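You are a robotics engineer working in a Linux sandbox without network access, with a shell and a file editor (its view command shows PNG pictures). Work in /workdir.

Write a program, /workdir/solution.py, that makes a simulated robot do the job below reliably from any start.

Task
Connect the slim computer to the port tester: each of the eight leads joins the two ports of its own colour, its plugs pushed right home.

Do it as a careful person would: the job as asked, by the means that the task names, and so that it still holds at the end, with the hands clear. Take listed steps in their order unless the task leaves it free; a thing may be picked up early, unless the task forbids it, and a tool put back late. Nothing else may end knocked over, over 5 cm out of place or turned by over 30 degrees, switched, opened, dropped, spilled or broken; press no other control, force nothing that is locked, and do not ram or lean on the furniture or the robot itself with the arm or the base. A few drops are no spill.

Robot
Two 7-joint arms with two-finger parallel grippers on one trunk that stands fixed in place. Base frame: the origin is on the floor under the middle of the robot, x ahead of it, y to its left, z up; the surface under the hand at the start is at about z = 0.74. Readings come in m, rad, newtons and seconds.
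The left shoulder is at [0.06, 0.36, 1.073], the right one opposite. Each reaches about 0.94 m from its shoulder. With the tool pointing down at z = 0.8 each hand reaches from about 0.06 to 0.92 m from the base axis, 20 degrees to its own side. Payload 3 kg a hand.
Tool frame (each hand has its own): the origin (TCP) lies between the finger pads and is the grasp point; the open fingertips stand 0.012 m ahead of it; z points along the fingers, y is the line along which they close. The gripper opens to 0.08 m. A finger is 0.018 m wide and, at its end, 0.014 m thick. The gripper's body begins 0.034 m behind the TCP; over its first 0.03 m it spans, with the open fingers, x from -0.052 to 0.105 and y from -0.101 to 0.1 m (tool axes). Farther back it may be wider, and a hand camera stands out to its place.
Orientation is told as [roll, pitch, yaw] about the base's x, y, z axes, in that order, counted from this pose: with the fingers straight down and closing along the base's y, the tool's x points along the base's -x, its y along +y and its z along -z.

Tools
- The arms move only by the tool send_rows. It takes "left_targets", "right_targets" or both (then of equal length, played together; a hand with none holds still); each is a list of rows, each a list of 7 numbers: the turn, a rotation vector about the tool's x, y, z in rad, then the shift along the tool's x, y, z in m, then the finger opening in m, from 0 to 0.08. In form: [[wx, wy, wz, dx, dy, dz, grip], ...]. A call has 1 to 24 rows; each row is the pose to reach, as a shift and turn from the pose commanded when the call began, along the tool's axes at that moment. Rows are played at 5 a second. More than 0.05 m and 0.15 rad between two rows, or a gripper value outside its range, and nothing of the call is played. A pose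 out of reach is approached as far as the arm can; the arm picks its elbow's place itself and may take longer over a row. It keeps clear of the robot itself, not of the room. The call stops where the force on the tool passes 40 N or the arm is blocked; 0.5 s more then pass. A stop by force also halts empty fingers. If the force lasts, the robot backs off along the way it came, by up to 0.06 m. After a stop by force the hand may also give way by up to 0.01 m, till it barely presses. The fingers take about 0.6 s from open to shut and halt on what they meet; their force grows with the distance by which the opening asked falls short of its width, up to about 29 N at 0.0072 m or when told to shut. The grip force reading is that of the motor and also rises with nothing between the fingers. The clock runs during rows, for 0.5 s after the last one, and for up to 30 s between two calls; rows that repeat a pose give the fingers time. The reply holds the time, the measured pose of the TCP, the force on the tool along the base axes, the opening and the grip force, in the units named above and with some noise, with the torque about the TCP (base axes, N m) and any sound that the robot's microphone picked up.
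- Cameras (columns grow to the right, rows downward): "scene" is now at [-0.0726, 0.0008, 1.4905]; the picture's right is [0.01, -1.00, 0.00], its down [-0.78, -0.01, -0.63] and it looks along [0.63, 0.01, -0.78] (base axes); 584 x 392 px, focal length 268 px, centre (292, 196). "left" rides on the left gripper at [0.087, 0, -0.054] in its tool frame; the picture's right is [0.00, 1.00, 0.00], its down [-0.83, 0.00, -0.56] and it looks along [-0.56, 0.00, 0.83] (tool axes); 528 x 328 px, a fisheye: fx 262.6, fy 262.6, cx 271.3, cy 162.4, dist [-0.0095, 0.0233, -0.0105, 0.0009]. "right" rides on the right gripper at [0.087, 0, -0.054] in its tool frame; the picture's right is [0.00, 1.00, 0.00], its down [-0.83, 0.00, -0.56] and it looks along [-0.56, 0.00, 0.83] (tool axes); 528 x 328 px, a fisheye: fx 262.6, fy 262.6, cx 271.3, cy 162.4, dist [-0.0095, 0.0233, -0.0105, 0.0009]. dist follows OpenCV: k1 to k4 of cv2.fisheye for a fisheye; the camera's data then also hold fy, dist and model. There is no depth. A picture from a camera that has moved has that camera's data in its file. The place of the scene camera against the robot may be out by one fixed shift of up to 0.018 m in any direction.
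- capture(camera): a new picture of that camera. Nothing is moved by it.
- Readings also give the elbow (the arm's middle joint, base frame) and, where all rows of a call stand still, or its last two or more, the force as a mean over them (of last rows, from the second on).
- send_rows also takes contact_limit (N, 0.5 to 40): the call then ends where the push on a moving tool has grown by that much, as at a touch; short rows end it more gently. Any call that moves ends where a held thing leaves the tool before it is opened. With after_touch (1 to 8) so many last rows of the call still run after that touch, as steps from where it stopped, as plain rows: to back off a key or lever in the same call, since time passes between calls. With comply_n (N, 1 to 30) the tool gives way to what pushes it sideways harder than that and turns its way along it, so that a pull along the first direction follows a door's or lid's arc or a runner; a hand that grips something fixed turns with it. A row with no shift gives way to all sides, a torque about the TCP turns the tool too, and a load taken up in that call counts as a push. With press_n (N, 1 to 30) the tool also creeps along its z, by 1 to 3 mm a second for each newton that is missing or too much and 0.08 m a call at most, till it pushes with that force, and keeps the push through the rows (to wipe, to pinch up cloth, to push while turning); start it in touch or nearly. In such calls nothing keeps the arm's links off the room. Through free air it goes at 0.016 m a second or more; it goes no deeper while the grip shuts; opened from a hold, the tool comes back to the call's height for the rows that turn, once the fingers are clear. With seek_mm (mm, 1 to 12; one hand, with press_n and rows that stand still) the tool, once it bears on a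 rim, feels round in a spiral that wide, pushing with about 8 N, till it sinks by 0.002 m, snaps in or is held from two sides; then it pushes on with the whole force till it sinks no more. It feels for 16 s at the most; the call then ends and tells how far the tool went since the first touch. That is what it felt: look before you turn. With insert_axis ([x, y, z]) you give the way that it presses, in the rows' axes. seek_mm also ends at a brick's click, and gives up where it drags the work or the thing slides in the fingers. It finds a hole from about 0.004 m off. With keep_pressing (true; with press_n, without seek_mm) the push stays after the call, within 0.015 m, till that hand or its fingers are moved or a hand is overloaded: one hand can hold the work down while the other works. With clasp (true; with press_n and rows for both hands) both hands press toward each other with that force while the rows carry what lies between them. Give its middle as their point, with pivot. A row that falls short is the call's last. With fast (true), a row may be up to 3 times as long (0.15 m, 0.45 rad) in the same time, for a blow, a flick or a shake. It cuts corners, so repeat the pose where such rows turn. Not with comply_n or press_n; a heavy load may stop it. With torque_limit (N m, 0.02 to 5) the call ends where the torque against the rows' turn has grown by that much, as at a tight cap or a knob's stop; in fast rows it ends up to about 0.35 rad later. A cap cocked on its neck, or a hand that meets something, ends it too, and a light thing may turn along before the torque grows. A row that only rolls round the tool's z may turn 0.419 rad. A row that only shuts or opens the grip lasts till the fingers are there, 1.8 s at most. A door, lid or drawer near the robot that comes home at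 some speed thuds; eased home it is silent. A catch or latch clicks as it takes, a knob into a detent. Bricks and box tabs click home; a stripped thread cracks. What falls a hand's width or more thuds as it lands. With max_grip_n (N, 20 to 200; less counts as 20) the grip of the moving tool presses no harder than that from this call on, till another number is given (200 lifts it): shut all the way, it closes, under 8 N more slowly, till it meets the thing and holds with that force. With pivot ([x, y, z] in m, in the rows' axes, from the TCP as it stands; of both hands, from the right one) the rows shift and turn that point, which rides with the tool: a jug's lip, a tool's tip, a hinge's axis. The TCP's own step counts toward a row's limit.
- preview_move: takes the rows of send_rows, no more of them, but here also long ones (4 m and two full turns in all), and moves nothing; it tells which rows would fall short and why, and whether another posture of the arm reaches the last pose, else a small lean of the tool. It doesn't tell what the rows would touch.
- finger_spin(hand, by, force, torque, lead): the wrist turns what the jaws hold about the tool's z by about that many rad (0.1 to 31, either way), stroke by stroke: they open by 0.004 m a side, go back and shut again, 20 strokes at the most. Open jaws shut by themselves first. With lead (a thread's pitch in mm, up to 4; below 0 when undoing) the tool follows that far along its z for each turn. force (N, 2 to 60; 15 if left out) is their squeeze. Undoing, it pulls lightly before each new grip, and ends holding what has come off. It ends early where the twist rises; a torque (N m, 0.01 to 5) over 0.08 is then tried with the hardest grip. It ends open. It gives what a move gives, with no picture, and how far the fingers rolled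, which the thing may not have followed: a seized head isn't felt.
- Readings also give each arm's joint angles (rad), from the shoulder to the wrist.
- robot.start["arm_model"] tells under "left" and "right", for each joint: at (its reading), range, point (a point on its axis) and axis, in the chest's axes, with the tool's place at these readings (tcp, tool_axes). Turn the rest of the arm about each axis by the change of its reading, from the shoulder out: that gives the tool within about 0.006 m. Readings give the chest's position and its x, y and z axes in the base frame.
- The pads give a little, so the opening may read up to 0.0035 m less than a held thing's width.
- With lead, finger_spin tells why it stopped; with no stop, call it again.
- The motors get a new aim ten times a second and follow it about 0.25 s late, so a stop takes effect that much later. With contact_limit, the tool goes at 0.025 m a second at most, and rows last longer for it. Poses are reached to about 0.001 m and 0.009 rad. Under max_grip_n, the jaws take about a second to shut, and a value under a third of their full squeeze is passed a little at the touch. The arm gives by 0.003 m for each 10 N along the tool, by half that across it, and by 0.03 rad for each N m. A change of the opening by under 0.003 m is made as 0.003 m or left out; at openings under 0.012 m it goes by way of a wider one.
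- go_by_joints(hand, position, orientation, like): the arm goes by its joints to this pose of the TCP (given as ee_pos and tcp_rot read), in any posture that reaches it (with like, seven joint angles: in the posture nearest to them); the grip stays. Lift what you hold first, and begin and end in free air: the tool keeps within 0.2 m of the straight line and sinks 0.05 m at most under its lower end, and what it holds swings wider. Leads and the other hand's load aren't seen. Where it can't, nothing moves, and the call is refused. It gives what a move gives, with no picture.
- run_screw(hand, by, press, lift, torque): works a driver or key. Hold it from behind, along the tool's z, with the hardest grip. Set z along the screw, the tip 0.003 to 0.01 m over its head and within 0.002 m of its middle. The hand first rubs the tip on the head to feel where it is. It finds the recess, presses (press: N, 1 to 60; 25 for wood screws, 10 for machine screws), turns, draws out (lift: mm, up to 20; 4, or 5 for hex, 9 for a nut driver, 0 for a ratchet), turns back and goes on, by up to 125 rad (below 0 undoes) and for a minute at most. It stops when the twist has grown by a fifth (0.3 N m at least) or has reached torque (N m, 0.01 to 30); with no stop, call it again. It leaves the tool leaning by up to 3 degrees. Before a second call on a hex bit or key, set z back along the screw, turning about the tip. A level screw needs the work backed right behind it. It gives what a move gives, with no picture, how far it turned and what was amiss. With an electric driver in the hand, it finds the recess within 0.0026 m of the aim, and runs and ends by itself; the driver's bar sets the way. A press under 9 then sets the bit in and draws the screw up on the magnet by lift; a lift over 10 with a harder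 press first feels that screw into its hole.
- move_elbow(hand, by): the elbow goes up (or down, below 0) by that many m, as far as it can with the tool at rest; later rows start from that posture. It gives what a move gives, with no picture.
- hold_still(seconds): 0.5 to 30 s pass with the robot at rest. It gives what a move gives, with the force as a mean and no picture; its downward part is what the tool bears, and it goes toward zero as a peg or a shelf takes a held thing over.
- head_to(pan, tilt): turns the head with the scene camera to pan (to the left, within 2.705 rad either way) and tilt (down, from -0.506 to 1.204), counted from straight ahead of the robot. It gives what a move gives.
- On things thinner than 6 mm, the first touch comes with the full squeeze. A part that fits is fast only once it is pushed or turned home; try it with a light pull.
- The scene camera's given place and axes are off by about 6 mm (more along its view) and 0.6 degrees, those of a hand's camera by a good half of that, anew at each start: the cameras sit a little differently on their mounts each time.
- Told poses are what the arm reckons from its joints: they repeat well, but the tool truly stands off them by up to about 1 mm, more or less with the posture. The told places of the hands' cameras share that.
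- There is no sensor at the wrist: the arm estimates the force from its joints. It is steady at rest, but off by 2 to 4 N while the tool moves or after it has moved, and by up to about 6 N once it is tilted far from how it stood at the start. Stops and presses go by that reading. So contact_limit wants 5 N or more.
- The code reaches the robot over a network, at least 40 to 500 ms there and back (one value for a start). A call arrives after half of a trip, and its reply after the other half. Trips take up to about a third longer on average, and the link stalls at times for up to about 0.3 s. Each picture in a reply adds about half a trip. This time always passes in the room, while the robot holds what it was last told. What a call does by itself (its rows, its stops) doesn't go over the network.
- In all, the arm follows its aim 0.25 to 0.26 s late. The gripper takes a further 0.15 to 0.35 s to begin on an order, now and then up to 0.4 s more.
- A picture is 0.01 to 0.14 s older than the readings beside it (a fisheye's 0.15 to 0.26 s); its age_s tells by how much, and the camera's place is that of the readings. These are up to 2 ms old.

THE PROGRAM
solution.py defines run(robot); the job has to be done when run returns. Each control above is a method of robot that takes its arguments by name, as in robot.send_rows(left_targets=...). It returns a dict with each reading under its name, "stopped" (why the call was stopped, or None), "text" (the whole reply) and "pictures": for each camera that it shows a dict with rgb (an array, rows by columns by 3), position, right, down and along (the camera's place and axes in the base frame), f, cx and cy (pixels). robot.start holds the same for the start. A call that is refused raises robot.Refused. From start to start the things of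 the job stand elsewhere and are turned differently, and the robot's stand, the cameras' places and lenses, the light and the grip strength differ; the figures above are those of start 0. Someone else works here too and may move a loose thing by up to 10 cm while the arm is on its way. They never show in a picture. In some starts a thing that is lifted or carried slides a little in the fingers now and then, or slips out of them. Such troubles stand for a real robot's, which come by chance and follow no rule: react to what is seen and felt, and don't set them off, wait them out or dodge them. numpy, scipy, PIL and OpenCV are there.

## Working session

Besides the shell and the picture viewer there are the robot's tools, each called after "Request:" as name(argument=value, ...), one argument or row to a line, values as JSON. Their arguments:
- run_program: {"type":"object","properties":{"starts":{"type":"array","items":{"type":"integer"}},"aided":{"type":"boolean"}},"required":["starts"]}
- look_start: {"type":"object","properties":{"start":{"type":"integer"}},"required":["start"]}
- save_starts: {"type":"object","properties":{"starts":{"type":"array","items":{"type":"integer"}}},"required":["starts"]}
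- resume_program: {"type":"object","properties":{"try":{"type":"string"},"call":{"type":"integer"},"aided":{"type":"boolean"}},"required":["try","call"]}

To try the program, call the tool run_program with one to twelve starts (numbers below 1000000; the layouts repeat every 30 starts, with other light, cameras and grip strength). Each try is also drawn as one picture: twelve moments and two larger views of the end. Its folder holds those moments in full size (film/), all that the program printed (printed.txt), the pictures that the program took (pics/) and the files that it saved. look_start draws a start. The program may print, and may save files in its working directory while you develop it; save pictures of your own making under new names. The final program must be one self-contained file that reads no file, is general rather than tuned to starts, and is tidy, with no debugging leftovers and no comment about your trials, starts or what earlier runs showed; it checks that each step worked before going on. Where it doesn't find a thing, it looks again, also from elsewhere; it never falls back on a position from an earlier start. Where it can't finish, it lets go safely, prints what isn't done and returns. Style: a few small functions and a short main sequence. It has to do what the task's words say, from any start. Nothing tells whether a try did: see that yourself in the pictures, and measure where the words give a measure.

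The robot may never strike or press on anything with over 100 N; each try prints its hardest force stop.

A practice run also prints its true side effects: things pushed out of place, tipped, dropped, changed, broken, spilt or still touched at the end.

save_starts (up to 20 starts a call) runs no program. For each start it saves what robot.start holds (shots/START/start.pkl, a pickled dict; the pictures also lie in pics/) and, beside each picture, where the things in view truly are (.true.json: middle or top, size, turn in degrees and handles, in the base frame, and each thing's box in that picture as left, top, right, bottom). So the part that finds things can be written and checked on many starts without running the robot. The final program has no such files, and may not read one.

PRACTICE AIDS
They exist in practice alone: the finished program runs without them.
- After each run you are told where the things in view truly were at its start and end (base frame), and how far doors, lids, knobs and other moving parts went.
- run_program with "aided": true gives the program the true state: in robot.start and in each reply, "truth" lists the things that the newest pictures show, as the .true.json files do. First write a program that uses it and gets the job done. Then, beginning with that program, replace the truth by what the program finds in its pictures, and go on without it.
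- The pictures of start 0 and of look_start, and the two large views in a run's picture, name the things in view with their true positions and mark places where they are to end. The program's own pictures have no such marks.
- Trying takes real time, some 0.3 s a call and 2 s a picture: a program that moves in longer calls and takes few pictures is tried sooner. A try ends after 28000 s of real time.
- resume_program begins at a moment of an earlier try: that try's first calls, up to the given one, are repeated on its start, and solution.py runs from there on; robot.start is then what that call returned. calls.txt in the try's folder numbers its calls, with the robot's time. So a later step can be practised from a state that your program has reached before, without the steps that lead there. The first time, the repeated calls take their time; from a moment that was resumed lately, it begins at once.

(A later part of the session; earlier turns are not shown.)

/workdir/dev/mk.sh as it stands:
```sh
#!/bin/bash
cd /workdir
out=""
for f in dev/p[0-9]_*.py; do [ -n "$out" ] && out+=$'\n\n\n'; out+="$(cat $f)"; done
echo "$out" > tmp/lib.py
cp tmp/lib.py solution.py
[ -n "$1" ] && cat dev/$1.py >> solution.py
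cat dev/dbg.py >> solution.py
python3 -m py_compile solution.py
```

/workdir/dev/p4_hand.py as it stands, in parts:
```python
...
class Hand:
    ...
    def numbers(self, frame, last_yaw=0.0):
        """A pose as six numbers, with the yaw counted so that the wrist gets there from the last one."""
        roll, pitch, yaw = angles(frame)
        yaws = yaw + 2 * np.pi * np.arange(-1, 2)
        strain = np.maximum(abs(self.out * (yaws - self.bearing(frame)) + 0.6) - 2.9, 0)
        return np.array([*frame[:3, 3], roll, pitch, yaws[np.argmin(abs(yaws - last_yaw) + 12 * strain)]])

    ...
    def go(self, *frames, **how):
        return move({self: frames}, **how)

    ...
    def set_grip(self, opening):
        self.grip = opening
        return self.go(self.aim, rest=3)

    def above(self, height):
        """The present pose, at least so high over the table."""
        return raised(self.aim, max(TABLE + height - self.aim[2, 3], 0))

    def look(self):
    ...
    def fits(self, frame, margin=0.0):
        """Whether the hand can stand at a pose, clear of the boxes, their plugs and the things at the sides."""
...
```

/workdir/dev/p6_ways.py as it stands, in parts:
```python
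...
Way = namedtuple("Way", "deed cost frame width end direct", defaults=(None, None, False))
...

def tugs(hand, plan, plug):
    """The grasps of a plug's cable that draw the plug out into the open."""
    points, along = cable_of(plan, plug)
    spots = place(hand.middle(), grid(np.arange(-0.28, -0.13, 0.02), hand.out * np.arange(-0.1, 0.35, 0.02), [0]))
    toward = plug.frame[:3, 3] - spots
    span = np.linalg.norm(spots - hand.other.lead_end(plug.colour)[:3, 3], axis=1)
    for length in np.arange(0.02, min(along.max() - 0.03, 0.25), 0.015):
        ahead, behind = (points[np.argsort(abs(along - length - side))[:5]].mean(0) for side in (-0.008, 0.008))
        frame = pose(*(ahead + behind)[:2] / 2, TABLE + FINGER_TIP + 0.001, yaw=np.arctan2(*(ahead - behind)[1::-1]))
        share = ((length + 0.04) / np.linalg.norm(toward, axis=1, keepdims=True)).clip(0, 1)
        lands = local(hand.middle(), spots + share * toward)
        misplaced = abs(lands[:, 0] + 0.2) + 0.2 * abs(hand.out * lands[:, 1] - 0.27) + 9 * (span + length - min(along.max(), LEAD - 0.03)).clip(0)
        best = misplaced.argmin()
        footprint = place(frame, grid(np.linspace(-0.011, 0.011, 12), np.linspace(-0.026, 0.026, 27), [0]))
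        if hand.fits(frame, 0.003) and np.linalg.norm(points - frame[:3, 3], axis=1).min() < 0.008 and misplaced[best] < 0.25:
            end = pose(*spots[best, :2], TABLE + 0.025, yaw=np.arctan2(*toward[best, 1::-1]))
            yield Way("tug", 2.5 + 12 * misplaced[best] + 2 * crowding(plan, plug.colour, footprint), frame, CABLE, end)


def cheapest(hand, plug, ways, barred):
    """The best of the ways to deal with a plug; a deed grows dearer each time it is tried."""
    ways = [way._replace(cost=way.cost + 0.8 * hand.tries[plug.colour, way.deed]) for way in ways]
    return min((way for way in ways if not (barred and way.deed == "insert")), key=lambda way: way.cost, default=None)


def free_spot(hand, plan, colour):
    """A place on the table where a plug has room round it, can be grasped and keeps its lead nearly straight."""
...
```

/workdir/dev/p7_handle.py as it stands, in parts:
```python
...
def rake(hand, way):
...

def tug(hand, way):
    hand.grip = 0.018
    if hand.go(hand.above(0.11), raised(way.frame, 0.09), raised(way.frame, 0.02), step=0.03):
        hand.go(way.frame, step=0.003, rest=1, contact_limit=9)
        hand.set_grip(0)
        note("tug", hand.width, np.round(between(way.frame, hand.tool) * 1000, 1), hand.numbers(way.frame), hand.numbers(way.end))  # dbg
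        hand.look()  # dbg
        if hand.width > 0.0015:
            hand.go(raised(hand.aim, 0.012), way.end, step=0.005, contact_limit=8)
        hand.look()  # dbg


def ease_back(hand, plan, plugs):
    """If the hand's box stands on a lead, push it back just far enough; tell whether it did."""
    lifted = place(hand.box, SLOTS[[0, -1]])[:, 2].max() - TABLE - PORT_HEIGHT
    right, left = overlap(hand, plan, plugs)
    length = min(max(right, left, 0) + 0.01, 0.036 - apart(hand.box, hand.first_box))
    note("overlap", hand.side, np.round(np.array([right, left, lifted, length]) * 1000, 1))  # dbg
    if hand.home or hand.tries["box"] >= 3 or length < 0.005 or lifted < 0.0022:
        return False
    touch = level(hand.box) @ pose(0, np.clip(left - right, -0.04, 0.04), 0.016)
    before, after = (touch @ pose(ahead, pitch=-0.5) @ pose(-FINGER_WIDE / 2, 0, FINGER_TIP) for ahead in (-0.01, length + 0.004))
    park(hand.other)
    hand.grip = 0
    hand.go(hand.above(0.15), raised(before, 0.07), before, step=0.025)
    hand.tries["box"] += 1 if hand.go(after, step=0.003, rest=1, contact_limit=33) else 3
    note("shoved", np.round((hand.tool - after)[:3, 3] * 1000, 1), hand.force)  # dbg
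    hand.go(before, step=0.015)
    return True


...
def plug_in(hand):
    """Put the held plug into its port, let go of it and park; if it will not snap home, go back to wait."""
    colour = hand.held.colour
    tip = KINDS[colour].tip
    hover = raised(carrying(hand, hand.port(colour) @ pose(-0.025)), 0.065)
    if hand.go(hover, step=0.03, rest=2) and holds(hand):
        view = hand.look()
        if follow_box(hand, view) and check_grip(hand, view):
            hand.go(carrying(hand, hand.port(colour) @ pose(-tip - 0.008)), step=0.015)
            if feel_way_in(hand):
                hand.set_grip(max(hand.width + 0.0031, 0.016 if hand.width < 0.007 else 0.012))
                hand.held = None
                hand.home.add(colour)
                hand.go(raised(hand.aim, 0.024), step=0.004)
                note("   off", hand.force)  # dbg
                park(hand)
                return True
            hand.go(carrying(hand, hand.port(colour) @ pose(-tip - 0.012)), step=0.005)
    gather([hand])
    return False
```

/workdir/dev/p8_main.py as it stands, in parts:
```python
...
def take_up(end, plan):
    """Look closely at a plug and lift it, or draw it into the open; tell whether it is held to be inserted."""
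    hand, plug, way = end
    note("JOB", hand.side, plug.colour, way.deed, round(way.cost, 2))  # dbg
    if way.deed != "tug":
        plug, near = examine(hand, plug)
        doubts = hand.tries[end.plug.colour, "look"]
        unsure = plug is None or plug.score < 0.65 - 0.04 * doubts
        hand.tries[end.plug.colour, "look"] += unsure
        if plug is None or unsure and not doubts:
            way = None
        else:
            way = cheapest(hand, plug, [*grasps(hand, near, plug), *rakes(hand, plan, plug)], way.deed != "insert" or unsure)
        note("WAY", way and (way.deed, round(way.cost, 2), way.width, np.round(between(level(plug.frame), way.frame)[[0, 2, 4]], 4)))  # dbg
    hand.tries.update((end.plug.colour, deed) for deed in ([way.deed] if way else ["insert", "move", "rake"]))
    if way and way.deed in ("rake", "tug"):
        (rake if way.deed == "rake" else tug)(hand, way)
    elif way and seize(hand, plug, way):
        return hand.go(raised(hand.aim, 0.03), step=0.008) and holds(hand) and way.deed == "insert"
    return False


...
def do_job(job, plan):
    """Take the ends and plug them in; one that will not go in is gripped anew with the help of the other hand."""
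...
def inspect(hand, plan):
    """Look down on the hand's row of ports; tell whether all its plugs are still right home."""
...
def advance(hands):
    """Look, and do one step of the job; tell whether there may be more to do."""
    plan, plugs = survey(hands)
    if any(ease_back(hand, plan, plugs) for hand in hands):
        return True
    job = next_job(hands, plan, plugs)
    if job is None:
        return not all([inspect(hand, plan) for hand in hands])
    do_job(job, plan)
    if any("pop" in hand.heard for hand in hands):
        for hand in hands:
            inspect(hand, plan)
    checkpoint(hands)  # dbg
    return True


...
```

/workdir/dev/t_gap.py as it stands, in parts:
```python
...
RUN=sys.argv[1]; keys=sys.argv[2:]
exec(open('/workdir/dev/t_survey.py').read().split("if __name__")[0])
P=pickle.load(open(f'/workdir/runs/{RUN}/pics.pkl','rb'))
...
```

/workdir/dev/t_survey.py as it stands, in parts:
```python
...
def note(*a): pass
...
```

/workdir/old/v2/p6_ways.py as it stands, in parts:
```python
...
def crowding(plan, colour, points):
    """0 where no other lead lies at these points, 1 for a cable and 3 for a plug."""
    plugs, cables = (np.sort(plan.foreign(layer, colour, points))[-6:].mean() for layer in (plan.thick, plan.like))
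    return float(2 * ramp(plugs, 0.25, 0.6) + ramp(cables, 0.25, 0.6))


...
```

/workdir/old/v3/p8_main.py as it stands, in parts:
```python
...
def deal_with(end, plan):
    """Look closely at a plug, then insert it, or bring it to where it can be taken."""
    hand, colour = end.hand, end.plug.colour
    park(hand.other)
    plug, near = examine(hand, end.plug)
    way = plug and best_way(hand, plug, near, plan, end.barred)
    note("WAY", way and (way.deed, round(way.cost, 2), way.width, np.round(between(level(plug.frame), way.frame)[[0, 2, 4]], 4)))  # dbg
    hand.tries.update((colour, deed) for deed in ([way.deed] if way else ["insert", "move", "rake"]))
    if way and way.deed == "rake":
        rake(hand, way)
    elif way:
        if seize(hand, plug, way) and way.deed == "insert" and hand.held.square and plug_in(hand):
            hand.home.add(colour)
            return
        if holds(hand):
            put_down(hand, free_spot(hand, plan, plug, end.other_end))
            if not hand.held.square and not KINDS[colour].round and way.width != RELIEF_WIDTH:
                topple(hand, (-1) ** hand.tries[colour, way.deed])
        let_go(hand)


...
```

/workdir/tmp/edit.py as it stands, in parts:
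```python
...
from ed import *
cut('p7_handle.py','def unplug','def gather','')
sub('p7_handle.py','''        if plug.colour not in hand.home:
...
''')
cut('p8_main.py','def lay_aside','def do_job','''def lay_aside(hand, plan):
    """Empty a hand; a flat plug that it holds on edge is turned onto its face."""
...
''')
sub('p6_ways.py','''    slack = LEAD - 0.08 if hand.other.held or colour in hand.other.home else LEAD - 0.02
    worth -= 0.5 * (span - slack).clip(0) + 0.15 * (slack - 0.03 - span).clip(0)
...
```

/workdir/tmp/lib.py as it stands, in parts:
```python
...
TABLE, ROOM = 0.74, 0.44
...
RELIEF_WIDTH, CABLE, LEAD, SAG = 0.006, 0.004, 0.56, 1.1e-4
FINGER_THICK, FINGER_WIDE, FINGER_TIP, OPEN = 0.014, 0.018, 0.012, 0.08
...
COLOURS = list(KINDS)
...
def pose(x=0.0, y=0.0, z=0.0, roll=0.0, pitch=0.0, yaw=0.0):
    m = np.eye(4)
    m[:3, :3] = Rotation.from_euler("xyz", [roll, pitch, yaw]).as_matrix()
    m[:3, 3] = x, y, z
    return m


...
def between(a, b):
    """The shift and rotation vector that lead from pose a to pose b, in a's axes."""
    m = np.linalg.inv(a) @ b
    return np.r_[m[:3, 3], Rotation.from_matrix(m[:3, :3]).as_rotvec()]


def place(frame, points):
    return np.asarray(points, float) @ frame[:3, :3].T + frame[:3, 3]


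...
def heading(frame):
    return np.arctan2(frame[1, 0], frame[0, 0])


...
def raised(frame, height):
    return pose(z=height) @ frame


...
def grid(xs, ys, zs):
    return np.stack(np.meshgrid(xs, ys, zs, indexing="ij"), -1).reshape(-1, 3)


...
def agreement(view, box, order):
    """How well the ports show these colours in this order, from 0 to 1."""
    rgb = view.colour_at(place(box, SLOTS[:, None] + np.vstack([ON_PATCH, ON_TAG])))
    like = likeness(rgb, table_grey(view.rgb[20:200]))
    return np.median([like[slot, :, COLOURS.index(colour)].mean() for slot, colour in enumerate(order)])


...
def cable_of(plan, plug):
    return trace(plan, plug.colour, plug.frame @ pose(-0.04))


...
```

View /workdir/tmp/a.png

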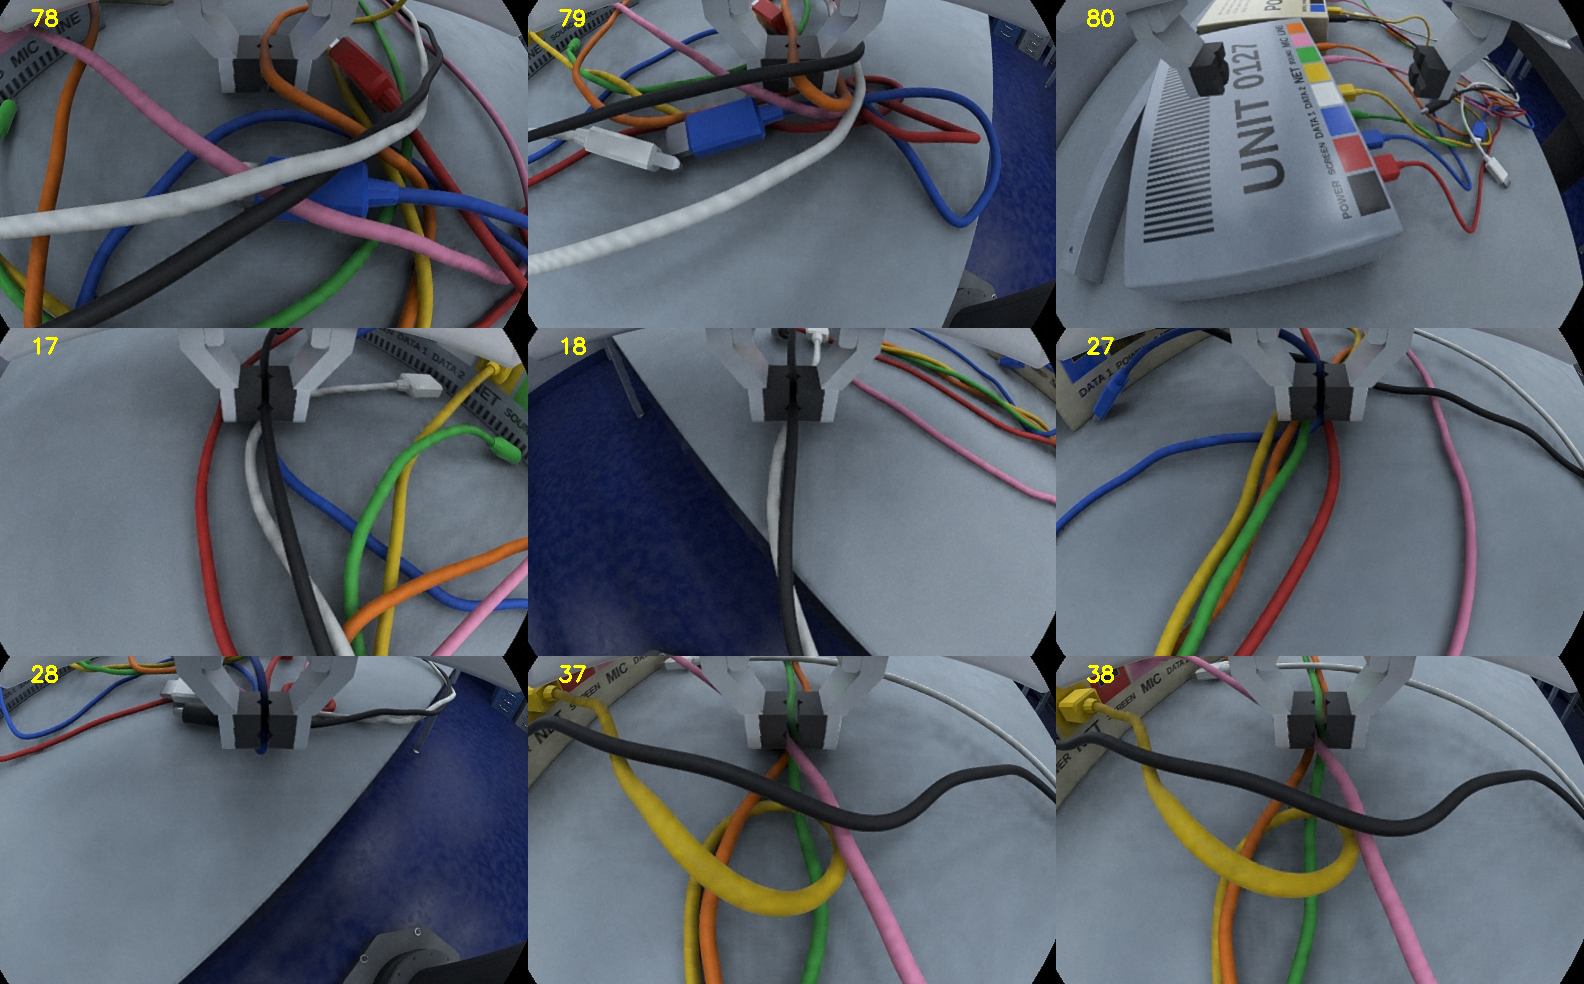

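```bash
cd /workdir; for r in 029_start91 017_start64 013_start68 018_start66 021_start60 025_start90; do echo == $r; grep -v "  end " runs/$r/log.txt | grep -B3 -A1 -E "thud|left the tool" | cut -c1-190; done; grep -l "left the tool" runs/*/log.txt
```

```text
== 029_start91
[450 t=763 p102] WAY ('move', 1.4, 0.01, array([-0.021 ,  0.0108,  0.34  ]))
[454 t=770 p102] down [ 0.5 -0.2  0.3 -2.9  2.   5.4] [-1.1 -0.7  0.7] [-0.253  1.016  0.164  1.333  0.243  0.904  1.14 ]
[455 t=772 p102] took left green 0.0087 [ 0.0228 -0.0032  0.0031 -0.342 ] [-1.2 -0.8  0.3]
[457 t=776 p102]    reply: heard: thud | stopped in row 5 (left hand): the held thing left the tool; the commanded pose is now the measured one
[458 t=780 p102] put [0.6972 0.4023 0.7562 0.     0.342  1.6378] [ 0.2 -0.2 -0.3  1.6 -3.  -4.5] 0.0
--
[472 t=807 p108] WAY ('move', 2.46, 0.01, array([-0.001 ,  0.0098,  0.17  ]))
[475 t=814 p108] down [ 0.3  0.2 -0.3 -2.   1.  -0.2] [-0.2  0.6  0.3] [-0.117  0.819  0.003  1.724  0.302  0.571  1.588]
[476 t=816 p108] took left green 0.0087 [ 0.0025 -0.0091  0.002  -0.171 ] [-0.1 -0.4  0.4]
[478 t=819 p108]    reply: stopped in row 5 (left hand): the held thing left the tool; the commanded pose is now the measured one
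[479 t=822 p108] put [0.6897 0.4206 0.7549 0.     0.171  1.6403] [-0.1 -0.4  1.2  2.7 -2.   1.7] 0.0
--
[503 t=869 p116] WAY ('insert', 0.03, 0.01, array([-0.017 ,  0.0085,  0.    ]))
[507 t=878 p116] down [ 0.3 -1.3  0.   0.  -2.   6.6] [-0.1 -1.6  0.3] [ 0.616  0.742 -0.283  1.918  0.379  0.534  1.88 ]
[508 t=880 p116] took right green 0.0087 [ 0.0167 -0.0082  0.      0.002 ] [-0.3 -1.1  1.3]
[510 t=884 p116]    reply: stopped in row 10 (left hand): the held thing left the tool; the commanded pose is now the measured one
[516 t=900 p116] put [ 0.4824 -0.0574  0.7537  0.     -0.002  -1.5004] [ 0.9  0.1 -0.2  2.   2.   1.4] 0.0087
--
[541 t=948 p124] WAY ('insert', 0.8, 0.01, array([-0.021 ,  0.0085,  0.    ]))
[545 t=956 p124] down [ 0.9  0.5 -0.1 -2.  -0.   2.8] [-0.2 -1.7  1.2] [ 0.787  0.548 -0.131  2.286  0.22   0.319  1.836]
[546 t=958 p124] took right green 0.0087 [ 0.0211 -0.0081  0.002   0.    ] [-1.  -0.1 -0.9]
[548 t=961 p124]    reply: heard: thud | stopped in row 6 (left hand): the held thing left the tool; the commanded pose is now the measured one
[553 t=974 p124] put [ 0.6245 -0.187   0.7536 -0.     -0.     -1.4323] [-1.2  0.5  0.8  5.   3.  -3.7] 0.0087
== 017_start64
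[837 t=1002 p137]    push -7.0 [-10.1  -0.5   0.2] [-8.2 -0.3  3.5] 0.0153
[838 t=1003 p137]    push -5.0 [-10.1  -0.5   0.3] [-13.8  -0.8   3.1] 0.0153
[839 t=1004 p137] pushed left white (-0.001, 0) -0.01013011265308385 
[846 t=1015 p137]    reply: heard: thud
[846 t=1015 p137] CHECKPOINT 846 [([-0.004958, -0.002726, 0.009631, 0.000355, -0.001431, 0.002711], [0.623573, 0.219639, 0.778115, 0.001177, 0.00478, 0.003222], ['black', 'red', 'blue', 'whi
== 013_start68
[104 t=158 p30] reach [0.2 0.4 0.2 0.  3.  0.8] [-0.   0.4  0.2  0.  -5.  -1.2]
[105 t=159 p30] down [ 0.1981  0.1427  3.4    -5.0004  4.9995  0.1916] [-4.   0.3  8.7]
[106 t=162 p30] took 0.015 [ 0.  -0.3  1.8] 0.0320458364240927 -0.00963996730314376 -0.0049994400583046605
[109 t=165 p31]    reply: heard: thud | stopped in row 2 (left hand): the held thing left the tool; the commanded pose is now the measured one
[111 t=168 p32] refit 102 [  2.    1.    0.2  -0.1   1.2 -10.4]
== 018_start66
== 021_start60
== 025_start90
runs/012_start67/log.txt
runs/013_start68/log.txt
runs/023_start60/log.txt
runs/029_start91/log.txt
runs/029_start93/log.txt
runs/034_start97/log.txt
```

```bash
cd /workdir; for r in 029_start93 023_start60 012_start67; do echo == $r; grep -v "  end " runs/$r/log.txt | grep -B6 -A3 -E "left the tool" | cut -c1-170; done; grep -i -E "slip|slid|moved|someone" runs/*/calls.txt runs/*/printed.txt | head
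```

```text
== 029_start93
[48 t=77 p20]    joints [-0.429  0.623  0.34   1.855  0.143  0.742  1.292]
[50 t=78 p21]    joints [-0.286  0.979  0.272  1.194  0.079  1.028  1.375]
[51 t=78 p22] fit green 0.82 [ 0.7523 -0.3672  0.7458] [-0.0004 -0.0254 -1.5689] 3.0 [0.8 0.2]
[51 t=78 p22] WAY ('move', 1.55, 0.01, array([-0.006 ,  0.0108,  0.34  ]))
[55 t=86 p22] down [0.  0.7 0.2 5.7 4.  3.6] [-0.9  0.7  1.5] [-0.33   0.944  0.321  1.539  0.127  0.726  1.34 ]
[56 t=88 p22] took right green 0.0084 [ 0.0091 -0.0089 -0.0082 -0.344 ] [-1.3 -0.9  3.8]
[58 t=91 p22]    reply: stopped in row 4 (right hand): the held thing left the tool; the commanded pose is now the measured one
[59 t=94 p22] put [ 0.7023 -0.3829  0.757  -0.      0.344  -1.5482] [-0.2 -0.2  0.3  2.9 -2.  -2.6] 0.0
[62 t=102 p22] CHECKPOINT 62 [([-0.00248, -0.000634, 0.003181, -0.003598, 0.000788, 0.003982], [0.772477, 0.120683, 0.78118, -0.002954, 0.005842, -0.003945], ['black', 'r
[68 t=108 p26] box left 119 [ 0.5  0.2  0.2 -0.7 -1.1 -2. ] 0.88
--
[176 t=303 p64]    joints [-0.241  0.675  0.33   1.798  0.15   0.62   1.723]
[178 t=305 p65]    joints [-0.281  0.431  0.422  2.248  0.286  0.403  1.669]
[179 t=305 p66] fit green 0.82 [0.6785 0.2476 0.7444] [-0.      0.0014  1.8263] 0.4 [-0.6 -0.6]
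[179 t=305 p66] WAY ('move', 1.48, 0.01, array([-0.001 ,  0.0098,  0.17  ]))
[182 t=311 p66] down [-0.1 -0.5  0.5 -2.3  1.   1.7] [1.  0.9 1.3] [0.026 0.737 0.141 1.915 0.148 0.435 1.822]
[183 t=313 p66] took left green 0.0084 [ 0.0027 -0.01    0.0023 -0.171 ] [1.  1.  1.3]
[185 t=316 p66]    reply: stopped in row 6 (left hand): the held thing left the tool; the commanded pose is now the measured one
[187 t=323 p66] put [ 0.485   0.2087  0.7558 -0.      0.171   1.5858] [-0.  -1.2  1.3 -5.4 -4.   2.2] 0.0
[191 t=333 p66] CHECKPOINT 191 [([-0.00248, -0.000634, 0.003181, -0.003598, 0.000788, 0.003982], [0.772999, 0.120922, 0.781358, -0.00644, 0.002538, -0.0076], ['black', 'r
[197 t=339 p70] box left 127 [-0.3  0.1 -0.4  1.1 -0.6  0.9] 0.93
== 023_start60
[249 t=1000 p60] JOB right blue insert 3.0
[250 t=1002 p60]    joints [-0.101  0.826  0.787  1.703 -0.588  1.197  0.344]
[252 t=1004 p61]    joints [ 0.065  0.874  0.824  1.662 -0.583  1.208  0.518]
[253 t=1004 p62] fit blue 0.47 [ 0.5139 -0.0119  0.7517] [1.7369 0.0888 0.5941] 3.0 [3.7 6.2]
[253 t=1004 p62] WAY ('move', 3.8, 0.006, array([-0.0388,  0.009 ,  0.    ]))
[257 t=1011 p62] down [ 0.1  0.4  2.1 -2.  -2.   4.9] [-1.6 -2.4  6.5] [-0.099  0.721  0.682  2.175 -0.906  0.559  0.674]
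[259 t=1014 p62]    reply: stopped in row 3 (right hand): the held thing left the tool; the commanded pose is now the measured one
[260 t=1015 p62] took right blue 0.0057 [ 0.0384 -0.0105  1.7389  0.0888] [-1.3 -0.6  1.3]
[263 t=1023 p62] put [ 0.4562 -0.2083  0.752   0.     -0.0888 -1.6544] [-0.1  0.2  2.6 -0.2 -5.2 -2.6] 0.0057
[267 t=1039 p62] CHECKPOINT 267 [([0.001577, 0.00144, 2.8e-05, 0.001671, 0.001372, 0.0042], [0.614716, 0.183887, 0.780981, -0.000442, -0.001039, -0.056113], ['black', 're
== 012_start67
[59 t=75 p25]    front [-12.    0.4  -1.5] F [-1.3  1.5  0. ] w 0.0052
[60 t=90 p25]    reply: the left tool went since the first touch: [0.0128, 0.0007, -0.0206] | stopped in row 3 (left hand): it sank and bears again, or is held from two s
[60 t=90 p25]    sought [  2.4   0.2 -24.7] F [-3.9  1.5  0.5] w 0.0048
[62 t=91 p26]    pull [  0.7   0.2 -24.2] F [-0.9  0.7  0.2] w 0.0048
[63 t=94 p26] try white (0, 2.5, 0, 0)
[65 t=96 p26]    front [-10.3   0.2   2.7] F [-0.2  0.3  0. ] w 0.0048
[66 t=98 p26]    reply: stopped in row 3 (left hand): the held thing left the tool; the commanded pose is now the measured one
[66 t=98 p26]    sought [7.8 0.1 2.7] F [-1.4  1.7  0.2] w 0.0
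[68 t=100 p27]    pull [3.8 0.4 2.5] F [-0.1  1.6  0.5] w 0.0
[69 t=102 p27] try white (0, 0, 7, 0)
--
[254 t=564 p72]    front [-12.9  -0.2   0.6] F [0.  0.  0.5] w 0.0056
[255 t=581 p72]    reply: the right tool went since the first touch: [0.0029, -0.0039, -0.0023]
[255 t=581 p72]    sought [-6.8 -3.8 -2.8] F [-4.8  0.9  0.1] w 0.0052
[257 t=582 p73]    pull [-7.2 -4.9 -1. ] F [ 1.6 -0.2  0.5] w 0.0052
[258 t=585 p73] try black (0, 0, 0, 8)
[260 t=587 p73]    front [-10.7  -1.3   1.1] F [-0.3  0.6  0.4] w 0.0052
[261 t=590 p73]    reply: the right tool went since the first touch: [0.0177, -0.0006, 0.0001] | stopped in row 3 (right hand): the held thing left the tool; the commande
[261 t=590 p73]    sought [14.5 -0.8 -0.6] F [ 0.2 -0.1 -0.1] w 0.0
[263 t=592 p74]    pull [11.  -0.9 -0.6] F [ 0.7  0.  -0.6] w 0.0
[264 t=594 p74] try black (0, 0, -7, 0)
runs/020_start60/printed.txt:Refused: row 1 steps farther than a row can; nothing moved
```

```bash
cd /workdir; cat > tmp/e1.py <<'EOF'
import sys; sys.path.insert(0,'/workdir/dev'); from ed import *
cut('p6_ways.py', 'def tugs', '\n\n\ndef cheapest', '''def tugs(hand, plan, plug):
    """The grasps of a plug's cable by which the plug can be lifted out into the open."""
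    points, along = cable_of(plan, plug)
    for length in np.arange(0.02, min(along.max() - 0.03, 0.25), 0.01):
        ahead, behind = (points[np.argsort(abs(along - length - side))[:5]].mean(0) for side in (-0.008, 0.008))
        frame = pose(*(ahead + behind)[:2] / 2, TABLE + FINGER_TIP + 0.001, yaw=np.arctan2(*(ahead - behind)[1::-1]))
        footprint = place(frame, grid(np.linspace(-0.011, 0.011, 12), np.linspace(-0.026, 0.026, 27), [0]))
        between_pads = place(frame, grid(np.linspace(-0.014, 0.014, 15), np.linspace(-0.011, 0.011, 12), [0]))
        if hand.fits(frame, 0.003) and np.linalg.norm(points - frame[:3, 3], axis=1).min() < 0.008:
            crowd = crowding(plan, plug.colour, footprint) + 3 * crowding(plan, plug.colour, between_pads)
            yield Way("tug", 2.5 + 8 * length + crowd, frame, CABLE, end=pose(-0.04 - length))''')
cut('p7_handle.py', 'def tug(', '\n\n\ndef ease_back', '''def tug(hand, way, spot):
    """Lift a plug by its cable and lower it onto a spot; if the cable goes taut, go back."""
    hand.grip = 0.018
    if hand.go(hand.above(0.11), raised(way.frame, 0.09), raised(way.frame, 0.03), step=0.03):
        hand.go(way.frame, step=0.003, rest=1, contact_limit=9)
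        hand.set_grip(0)
        note("tug", hand.width, np.round(between(way.frame, hand.tool) * 1000, 1), hand.numbers(way.frame), hand.numbers(spot), way.end[0, 3])  # dbg
        hand.look()  # dbg
        lifted, down, height = raised(hand.aim, 0.04), raised(spot @ way.end, 0.03), min(-way.end[0, 3], 0.2)
        halfway = pose(*(lifted + down)[:2, 3] / 2, TABLE + 0.03 + height, yaw=heading(lifted))
        if hand.width > 0.0015 and not hand.go(lifted, halfway, raised(down @ pose(0.03), height), down, step=0.005, contact_limit=6):
            hand.look()  # dbg
            hand.go(pose(*0.3 * (lifted - hand.aim)[:3, 3]) @ hand.aim, step=0.02)
        hand.look()  # dbg''')
sub('p8_main.py', '''    if way and way.deed in ("rake", "tug"):
        (rake if way.deed == "rake" else tug)(hand, way)
''', '''    if way and way.deed == "rake":
        rake(hand, way)
    elif way and way.deed == "tug":
        tug(hand, way, free_spot(hand, plan, plug.colour))
''', '''    view = hand.look()
    loose =''', '''    view = hand.look()
    if agreement(view, hand.box, hand.order) < 0.2:
        return False
    loose =''', '''    if job is None:
        return not all([inspect(hand, plan) for hand in hands])
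    do_job(job, plan)
    if any("pop" in hand.heard for hand in hands):
        for hand in hands:
            inspect(hand, plan)
''', '''    if job is None or any("pop" in hand.heard for hand in hands):
        intact = all([inspect(hand, plan) for hand in hands])
        return job is not None or not intact
    do_job(job, plan)
''')
EOF
python3 tmp/e1.py
cat > dev/x5.py <<'EOF'


_check, _drops = check_grip, Counter()


def check_grip(hand, view):
    colour = hand.held.colour
    second = colour in hand.other.home
    if (colour, second) in DROPS and not _drops[colour, second]:
        _drops[colour, second] += 1
        hand.set_grip(0.04)
        hand.set_grip(0)
        note("DROPPED", hand.side, colour)
        return False
    return _check(hand, view)


LIMIT = 22
DROPS = {(c, True) for c in COLOURS}
EOF
grep -o "CHECKPOINT [0-9]*" runs/034_start98/log.txt | tr '\n' ' '
```

```text
CHECKPOINT 65 CHECKPOINT 86 CHECKPOINT 107 CHECKPOINT 128 CHECKPOINT 150 CHECKPOINT 172 CHECKPOINT 236 CHECKPOINT 303 CHECKPOINT 369 CHECKPOINT 434 CHECKPOINT 500 CHECKPOINT 564 CHECKPOINT 635 CHECKPOINT 702 
```

```bash
cd /workdir; cat > dev/x5.py <<'EOF'


LIMIT, SCENES, RESUME = 40, False, None
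_check, _drops = check_grip, Counter()


def check_grip(hand, view):
    colour = hand.held.colour
    case = len(hand.home), colour in hand.other.home
    if case in ((2, True), (4, False), (5, True), (7, True)) and not _drops[case]:
        _drops[case] += 1
        hand.set_grip(0.04)
        hand.set_grip(0)
        note("DROPPED", hand.side, colour, case)
        return False
    return _check(hand, view)
EOF
dev/mk.sh x5
```

```text
(no output)
```

Request:
run_program(
  starts=[100,101,120,126,127,129],
)

```text
start 100: the program ran to its end; ended at 4007 s after 2584 calls; force stops 3, the hardest at 40 N; side effects: none; picture: runs/037_start100/film.png
truly, at the start (base frame, m): black test lead middle [0.395, -0.147, 0.743]; black test plug middle [0.335, 0.15, 0.746], turned 16.0 degrees; black test plug middle [0.433, -0.448, 0.746], turned -172.0 degrees; red test lead middle [0.433, 0.007, 0.742]; red test plug middle [0.443, 0.309, 0.745], turned -2.0 degrees; red test plug middle [0.439, -0.295, 0.745], turned -174.0 degrees; blue test lead middle [0.517, -0.105, 0.742]; blue test plug middle [0.515, 0.198, 0.744], turned 0.0 degrees; blue test plug middle [0.519, -0.407, 0.744], turned -180.0 degrees; white test lead middle [0.365, 0.015, 0.743]; white test plug middle [0.36, 0.307, 0.744], turned 16.0 degrees; white test plug middle [0.357, -0.279, 0.744], turned 179.0 degrees; yellow test lead middle [0.467, -0.067, 0.742]; yellow test plug middle [0.452, 0.236, 0.746], turned 3.0 degrees; yellow test plug middle [0.482, -0.37, 0.746], turned -177.0 degrees; green test lead middle [0.566, 0.033, 0.742]
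truly, at the end (base frame, m): black test lead middle [0.456, 0.043, 0.753]; black test plug middle [0.572, 0.184, 0.782], turned -80.0 degrees; black test plug middle [0.601, -0.105, 0.782], turned -102.0 degrees; red test lead middle [0.432, 0.007, 0.742]; red test plug middle [0.443, 0.309, 0.745], turned -3.0 degrees; red test plug middle [0.436, -0.294, 0.745], turned -171.0 degrees; blue test lead middle [0.451, -0.112, 0.744]; blue test plug middle [0.338, 0.076, 0.744], turned -19.0 degrees; blue test plug middle [0.529, -0.348, 0.744], turned -170.0 degrees; white test lead middle [0.371, 0.008, 0.751]; white test plug middle [0.459, 0.222, 0.747], turned -96.0 degrees; white test plug middle [0.384, -0.282, 0.744], turned 180.0 degrees; yellow test lead middle [0.474, -0.062, 0.754]; yellow test plug middle [0.596, 0.067, 0.782], turned -81.0 degrees; yellow test plug middle [0.598, -0.135, 0.782], turned -103.0 degrees; green test lead middle [0.516, -0.081, 0.761]

start 101: the program ran to its end; ended at 2393 s after 1324 calls; force stops 13, the hardest at 50 N; side effects: none; picture: runs/037_start101/film.png
truly, at the start (base frame, m): black test lead middle [0.42, 0.01, 0.742]; black test plug middle [0.43, 0.313, 0.746], turned -2.0 degrees; black test plug middle [0.411, -0.294, 0.746], turned 178.0 degrees; red test lead middle [0.528, 0.067, 0.742]; red test plug middle [0.541, 0.369, 0.745], turned -2.0 degrees; red test plug middle [0.515, -0.236, 0.745], turned 178.0 degrees; blue test lead middle [0.618, 0.001, 0.743]; blue test plug middle [0.614, 0.303, 0.744], turned 0.0 degrees; blue test plug middle [0.627, -0.301, 0.744], turned -179.0 degrees; white test lead middle [0.47, 0.054, 0.742]; white test plug middle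 [0.492, 0.353, 0.744], turned -2.0 degrees; white test plug middle [0.448, -0.242, 0.744], turned -170.0 degrees; yellow test lead middle [0.56, -0.047, 0.742]; yellow test plug middle [0.569, 0.257, 0.746], turned -2.0 degrees; yellow test plug middle [0.551, -0.35, 0.746], turned 178.0 degrees; green test lead middle [0.653, 0.03, 0.743]
truly, at the end (base frame, m): black test lead middle [0.519, 0.088, 0.762]; black test plug middle [0.668, 0.285, 0.782], turned -83.0 degrees; black test plug middle [0.492, -0.171, 0.746], turned -137.0 degrees; red test lead middle [0.528, 0.149, 0.754]; red test plug middle [0.672, 0.255, 0.782], turned -84.0 degrees; red test plug middle [0.651, -0.002, 0.782], turned -139.0 degrees; blue test lead middle [0.542, 0.047, 0.745]; blue test plug middle [0.514, 0.344, 0.744], turned 7.0 degrees; blue test plug middle [0.57, -0.251, 0.744], turned -166.0 degrees; white test lead middle [0.507, 0.208, 0.756]; white test plug middle [0.678, 0.196, 0.782], turned -85.0 degrees; white test plug middle [0.546, 0.175, 0.745], turned -6.0 degrees; yellow test lead middle [0.549, -0.045, 0.742]; yellow test plug middle [0.542, 0.252, 0.746], turned 16.0 degrees; yellow test plug middle [0.551, -0.346, 0.746], turned -177.0 degrees; green test lead middle [0.506, -0.006, 0.756]

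start 120: the program ran to its end; ended at 2292 s after 1296 calls; force stops 0; side effects: none; picture: runs/037_start120/film.png
truly, at the start (base frame, m): black test lead middle [0.322, 0.001, 0.742]; black test plug middle [0.313, 0.305, 0.746], turned 2.0 degrees; black test plug middle [0.331, -0.302, 0.746], turned -178.0 degrees; red test lead middle [0.451, 0.037, 0.744]; red test plug middle [0.427, 0.338, 0.745], turned 5.0 degrees; red test plug middle [0.49, -0.261, 0.746], turned -165.0 degrees; blue test lead middle [0.522, 0.017, 0.742]; blue test plug middle [0.509, 0.319, 0.744], turned 3.0 degrees; blue test plug middle [0.536, -0.285, 0.744], turned -177.0 degrees; white test lead middle [0.349, 0.093, 0.742]; white test plug middle [0.346, 0.395, 0.744], turned 1.0 degrees; white test plug middle [0.352, -0.21, 0.744], turned -179.0 degrees; yellow test lead middle [0.463, -0.037, 0.743]; yellow test plug middle [0.453, 0.266, 0.746], turned 3.0 degrees; yellow test plug middle [0.471, -0.338, 0.746], turned -177.0 degrees; green test lead middle [0.572, 0.007, 0.742]
truly, at the end (base frame, m): black test lead middle [0.46, 0.047, 0.759]; black test plug middle [0.603, -0.045, 0.782], turned 84.0 degrees; black test plug middle [0.53, 0.277, 0.748], turned 133.0 degrees; red test lead middle [0.462, 0.035, 0.753]; red test plug middle [0.558, 0.227, 0.782], turned -80.0 degrees; red test plug middle [0.596, -0.105, 0.781], turned -95.0 degrees; blue test lead middle [0.469, 0.015, 0.756]; blue test plug middle [0.563, 0.196, 0.781], turned -76.0 degrees; blue test plug middle [0.607, -0.015, 0.782], turned -95.0 degrees; white test lead middle [0.453, -0.008, 0.757]; white test plug middle [0.568, 0.168, 0.782], turned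 -81.0 degrees; white test plug middle [0.59, -0.164, 0.782], turned -98.0 degrees; yellow test lead middle [0.484, -0.004, 0.761]; yellow test plug middle [0.577, 0.139, 0.782], turned 100.0 degrees; yellow test plug middle [0.603, -0.075, 0.782], turned -95.0 degrees; green test lead middle [0.466, -0.042, 0.768]

start 126: the program ran to its end; ended at 1823 s after 1087 calls; force stops 1, the hardest at 40 N; side effects: none; picture: runs/037_start126/film.png
truly, at the start (base frame, m): black test lead middle [0.445, -0.103, 0.743]; black test plug middle [0.441, 0.198, 0.746], turned 1.0 degrees; black test plug middle [0.467, -0.403, 0.746], turned -178.0 degrees; red test lead middle [0.528, 0.005, 0.742]; red test plug middle [0.537, 0.307, 0.745], turned -2.0 degrees; red test plug middle [0.518, -0.297, 0.745], turned 178.0 degrees; blue test lead middle [0.655, -0.088, 0.742]; blue test plug middle [0.618, 0.211, 0.744], turned 9.0 degrees; blue test plug middle [0.698, -0.386, 0.744], turned -174.0 degrees; white test lead middle [0.448, 0.03, 0.743]; white test plug middle [0.446, 0.332, 0.744], turned 2.0 degrees; white test plug middle [0.469, -0.27, 0.745], turned -166.0 degrees; yellow test lead middle [0.607, -0.073, 0.742]; yellow test plug middle [0.569, 0.226, 0.746], turned 8.0 degrees; yellow test plug middle [0.646, -0.373, 0.746], turned -172.0 degrees; green test lead middle [0.664, -0.002, 0.743]
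truly, at the end (base frame, m): black test lead middle [0.594, 0.274, 0.81]; black test plug middle [0.679, 0.454, 0.817], turned -127.0 degrees; black test plug middle [0.741, 0.07, 0.783], turned -145.0 degrees; red test lead middle [0.525, 0.005, 0.742]; red test plug middle [0.518, -0.297, 0.745], turned 178.0 degrees; blue test lead middle [0.578, 0.221, 0.811]; blue test plug middle [0.53, 0.398, 0.837], turned -123.0 degrees; blue test plug middle [0.769, 0.085, 0.782], turned -148.0 degrees; white test lead middle [0.539, 0.144, 0.776]; white test plug middle [0.446, 0.332, 0.744], turned 5.0 degrees; white test plug middle [0.5, -0.052, 0.752], turned -173.0 degrees; yellow test lead middle [0.566, 0.077, 0.769]; yellow test plug middle [0.432, 0.19, 0.751], turned -113.0 degrees; yellow test plug middle [0.719, 0.051, 0.782], turned -148.0 degrees; green test lead middle [0.56, 0.248, 0.827]; green test plug middle [0.591, -0.027, 0.782], turned -149.0 degrees

start 127: the program ran to its end; ended at 2473 s after 1356 calls; force stops 0; side effects: none; picture: runs/037_start127/film.png
truly, at the start (base frame, m): black test lead middle [0.382, -0.02, 0.742]; black test plug middle [0.376, 0.283, 0.746], turned 1.0 degrees; black test plug middle [0.387, -0.324, 0.746], turned -179.0 degrees; red test lead middle [0.464, 0.116, 0.742]; red test plug middle [0.44, 0.417, 0.745], turned 5.0 degrees; red test plug middle [0.489, -0.186, 0.745], turned -175.0 degrees; blue test lead middle [0.578, -0.048, 0.742]; blue test plug middle [0.568, 0.255, 0.744], turned 2.0 degrees; blue test plug middle [0.588, -0.35, 0.744], turned -178.0 degrees; white test lead middle [0.424, 0.036, 0.742]; white test plug middle [0.423, 0.339, 0.744], turned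 0.0 degrees; white test plug middle [0.424, -0.266, 0.744], turned -180.0 degrees; yellow test lead middle [0.524, 0.012, 0.743]; yellow test plug middle [0.56, 0.311, 0.746], turned -17.0 degrees; yellow test plug middle [0.523, -0.291, 0.746], turned -179.0 degrees; green test lead middle [0.617, -0.014, 0.742]
truly, at the end (base frame, m): black test lead middle [0.534, 0.076, 0.755]; black test plug middle [0.644, 0.247, 0.782], turned -85.0 degrees; black test plug middle [0.657, -0.059, 0.782], turned -90.0 degrees; red test lead middle [0.541, 0.058, 0.759]; red test plug middle [0.647, 0.217, 0.782], turned -86.0 degrees; red test plug middle [0.656, -0.119, 0.781], turned -92.0 degrees; blue test lead middle [0.557, -0.004, 0.759]; blue test plug middle [0.649, 0.188, 0.782], turned -86.0 degrees; blue test plug middle [0.657, -0.03, 0.781], turned -89.0 degrees; white test lead middle [0.394, -0.129, 0.745]; white test plug middle [0.363, -0.393, 0.749], turned 27.0 degrees; white test plug middle [0.378, 0.151, 0.75], turned -94.0 degrees; yellow test lead middle [0.55, 0.016, 0.758]; yellow test plug middle [0.656, 0.128, 0.782], turned -86.0 degrees; yellow test plug middle [0.66, -0.09, 0.782], turned -89.0 degrees; green test lead middle [0.548, -0.097, 0.757]

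start 129: the program ran to its end; ended at 2157 s after 1163 calls; force stops 0; side effects: none; picture: runs/037_start129/film.png
truly, at the start (base frame, m): black test lead middle [0.474, 0.053, 0.742]; black test plug middle [0.465, 0.357, 0.746], turned 2.0 degrees; black test plug middle [0.483, -0.251, 0.746], turned -178.0 degrees; red test lead middle [0.617, 0.057, 0.743]; red test plug middle [0.584, 0.357, 0.745], turned 6.0 degrees; red test plug middle [0.645, -0.243, 0.745], turned -174.0 degrees; blue test lead middle [0.688, 0.01, 0.742]; blue test plug middle [0.667, 0.311, 0.744], turned 5.0 degrees; blue test plug middle [0.711, -0.291, 0.744], turned -176.0 degrees; white test lead middle [0.503, 0.122, 0.742]; white test plug middle [0.494, 0.425, 0.744], turned 2.0 degrees; white test plug middle [0.513, -0.18, 0.744], turned -178.0 degrees; yellow test lead middle [0.621, -0.012, 0.742]; yellow test plug middle [0.62, 0.29, 0.746], turned 1.0 degrees; yellow test plug middle [0.621, -0.314, 0.746], turned -180.0 degrees; green test lead middle [0.695, 0.156, 0.743]
truly, at the end (base frame, m): black test lead middle [0.677, 0.113, 0.77]; black test plug middle [0.709, 0.33, 0.781], turned -88.0 degrees; black test plug middle [0.739, -0.001, 0.782], turned -91.0 degrees; red test lead middle [0.635, 0.108, 0.751]; red test plug middle [0.713, 0.301, 0.782], turned -90.0 degrees; red test plug middle [0.74, -0.062, 0.781], turned -86.0 degrees; blue test lead middle [0.625, 0.089, 0.761]; blue test plug middle [0.714, 0.271, 0.782], turned -89.0 degrees; blue test plug middle [0.739, 0.029, 0.782], turned 92.0 degrees; white test lead middle [0.599, 0.053, 0.758]; white test plug middle [0.714, 0.241, 0.782], turned -89.0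 degrees; white test plug middle [0.743, -0.121, 0.782], turned -88.0 degrees; yellow test lead middle [0.614, 0.05, 0.757]; yellow test plug middle [0.718, 0.211, 0.782], turned -89.0 degrees; yellow test plug middle [0.742, -0.032, 0.782], turned -85.0 degrees; green test lead middle [0.618, 0.021, 0.753]
```

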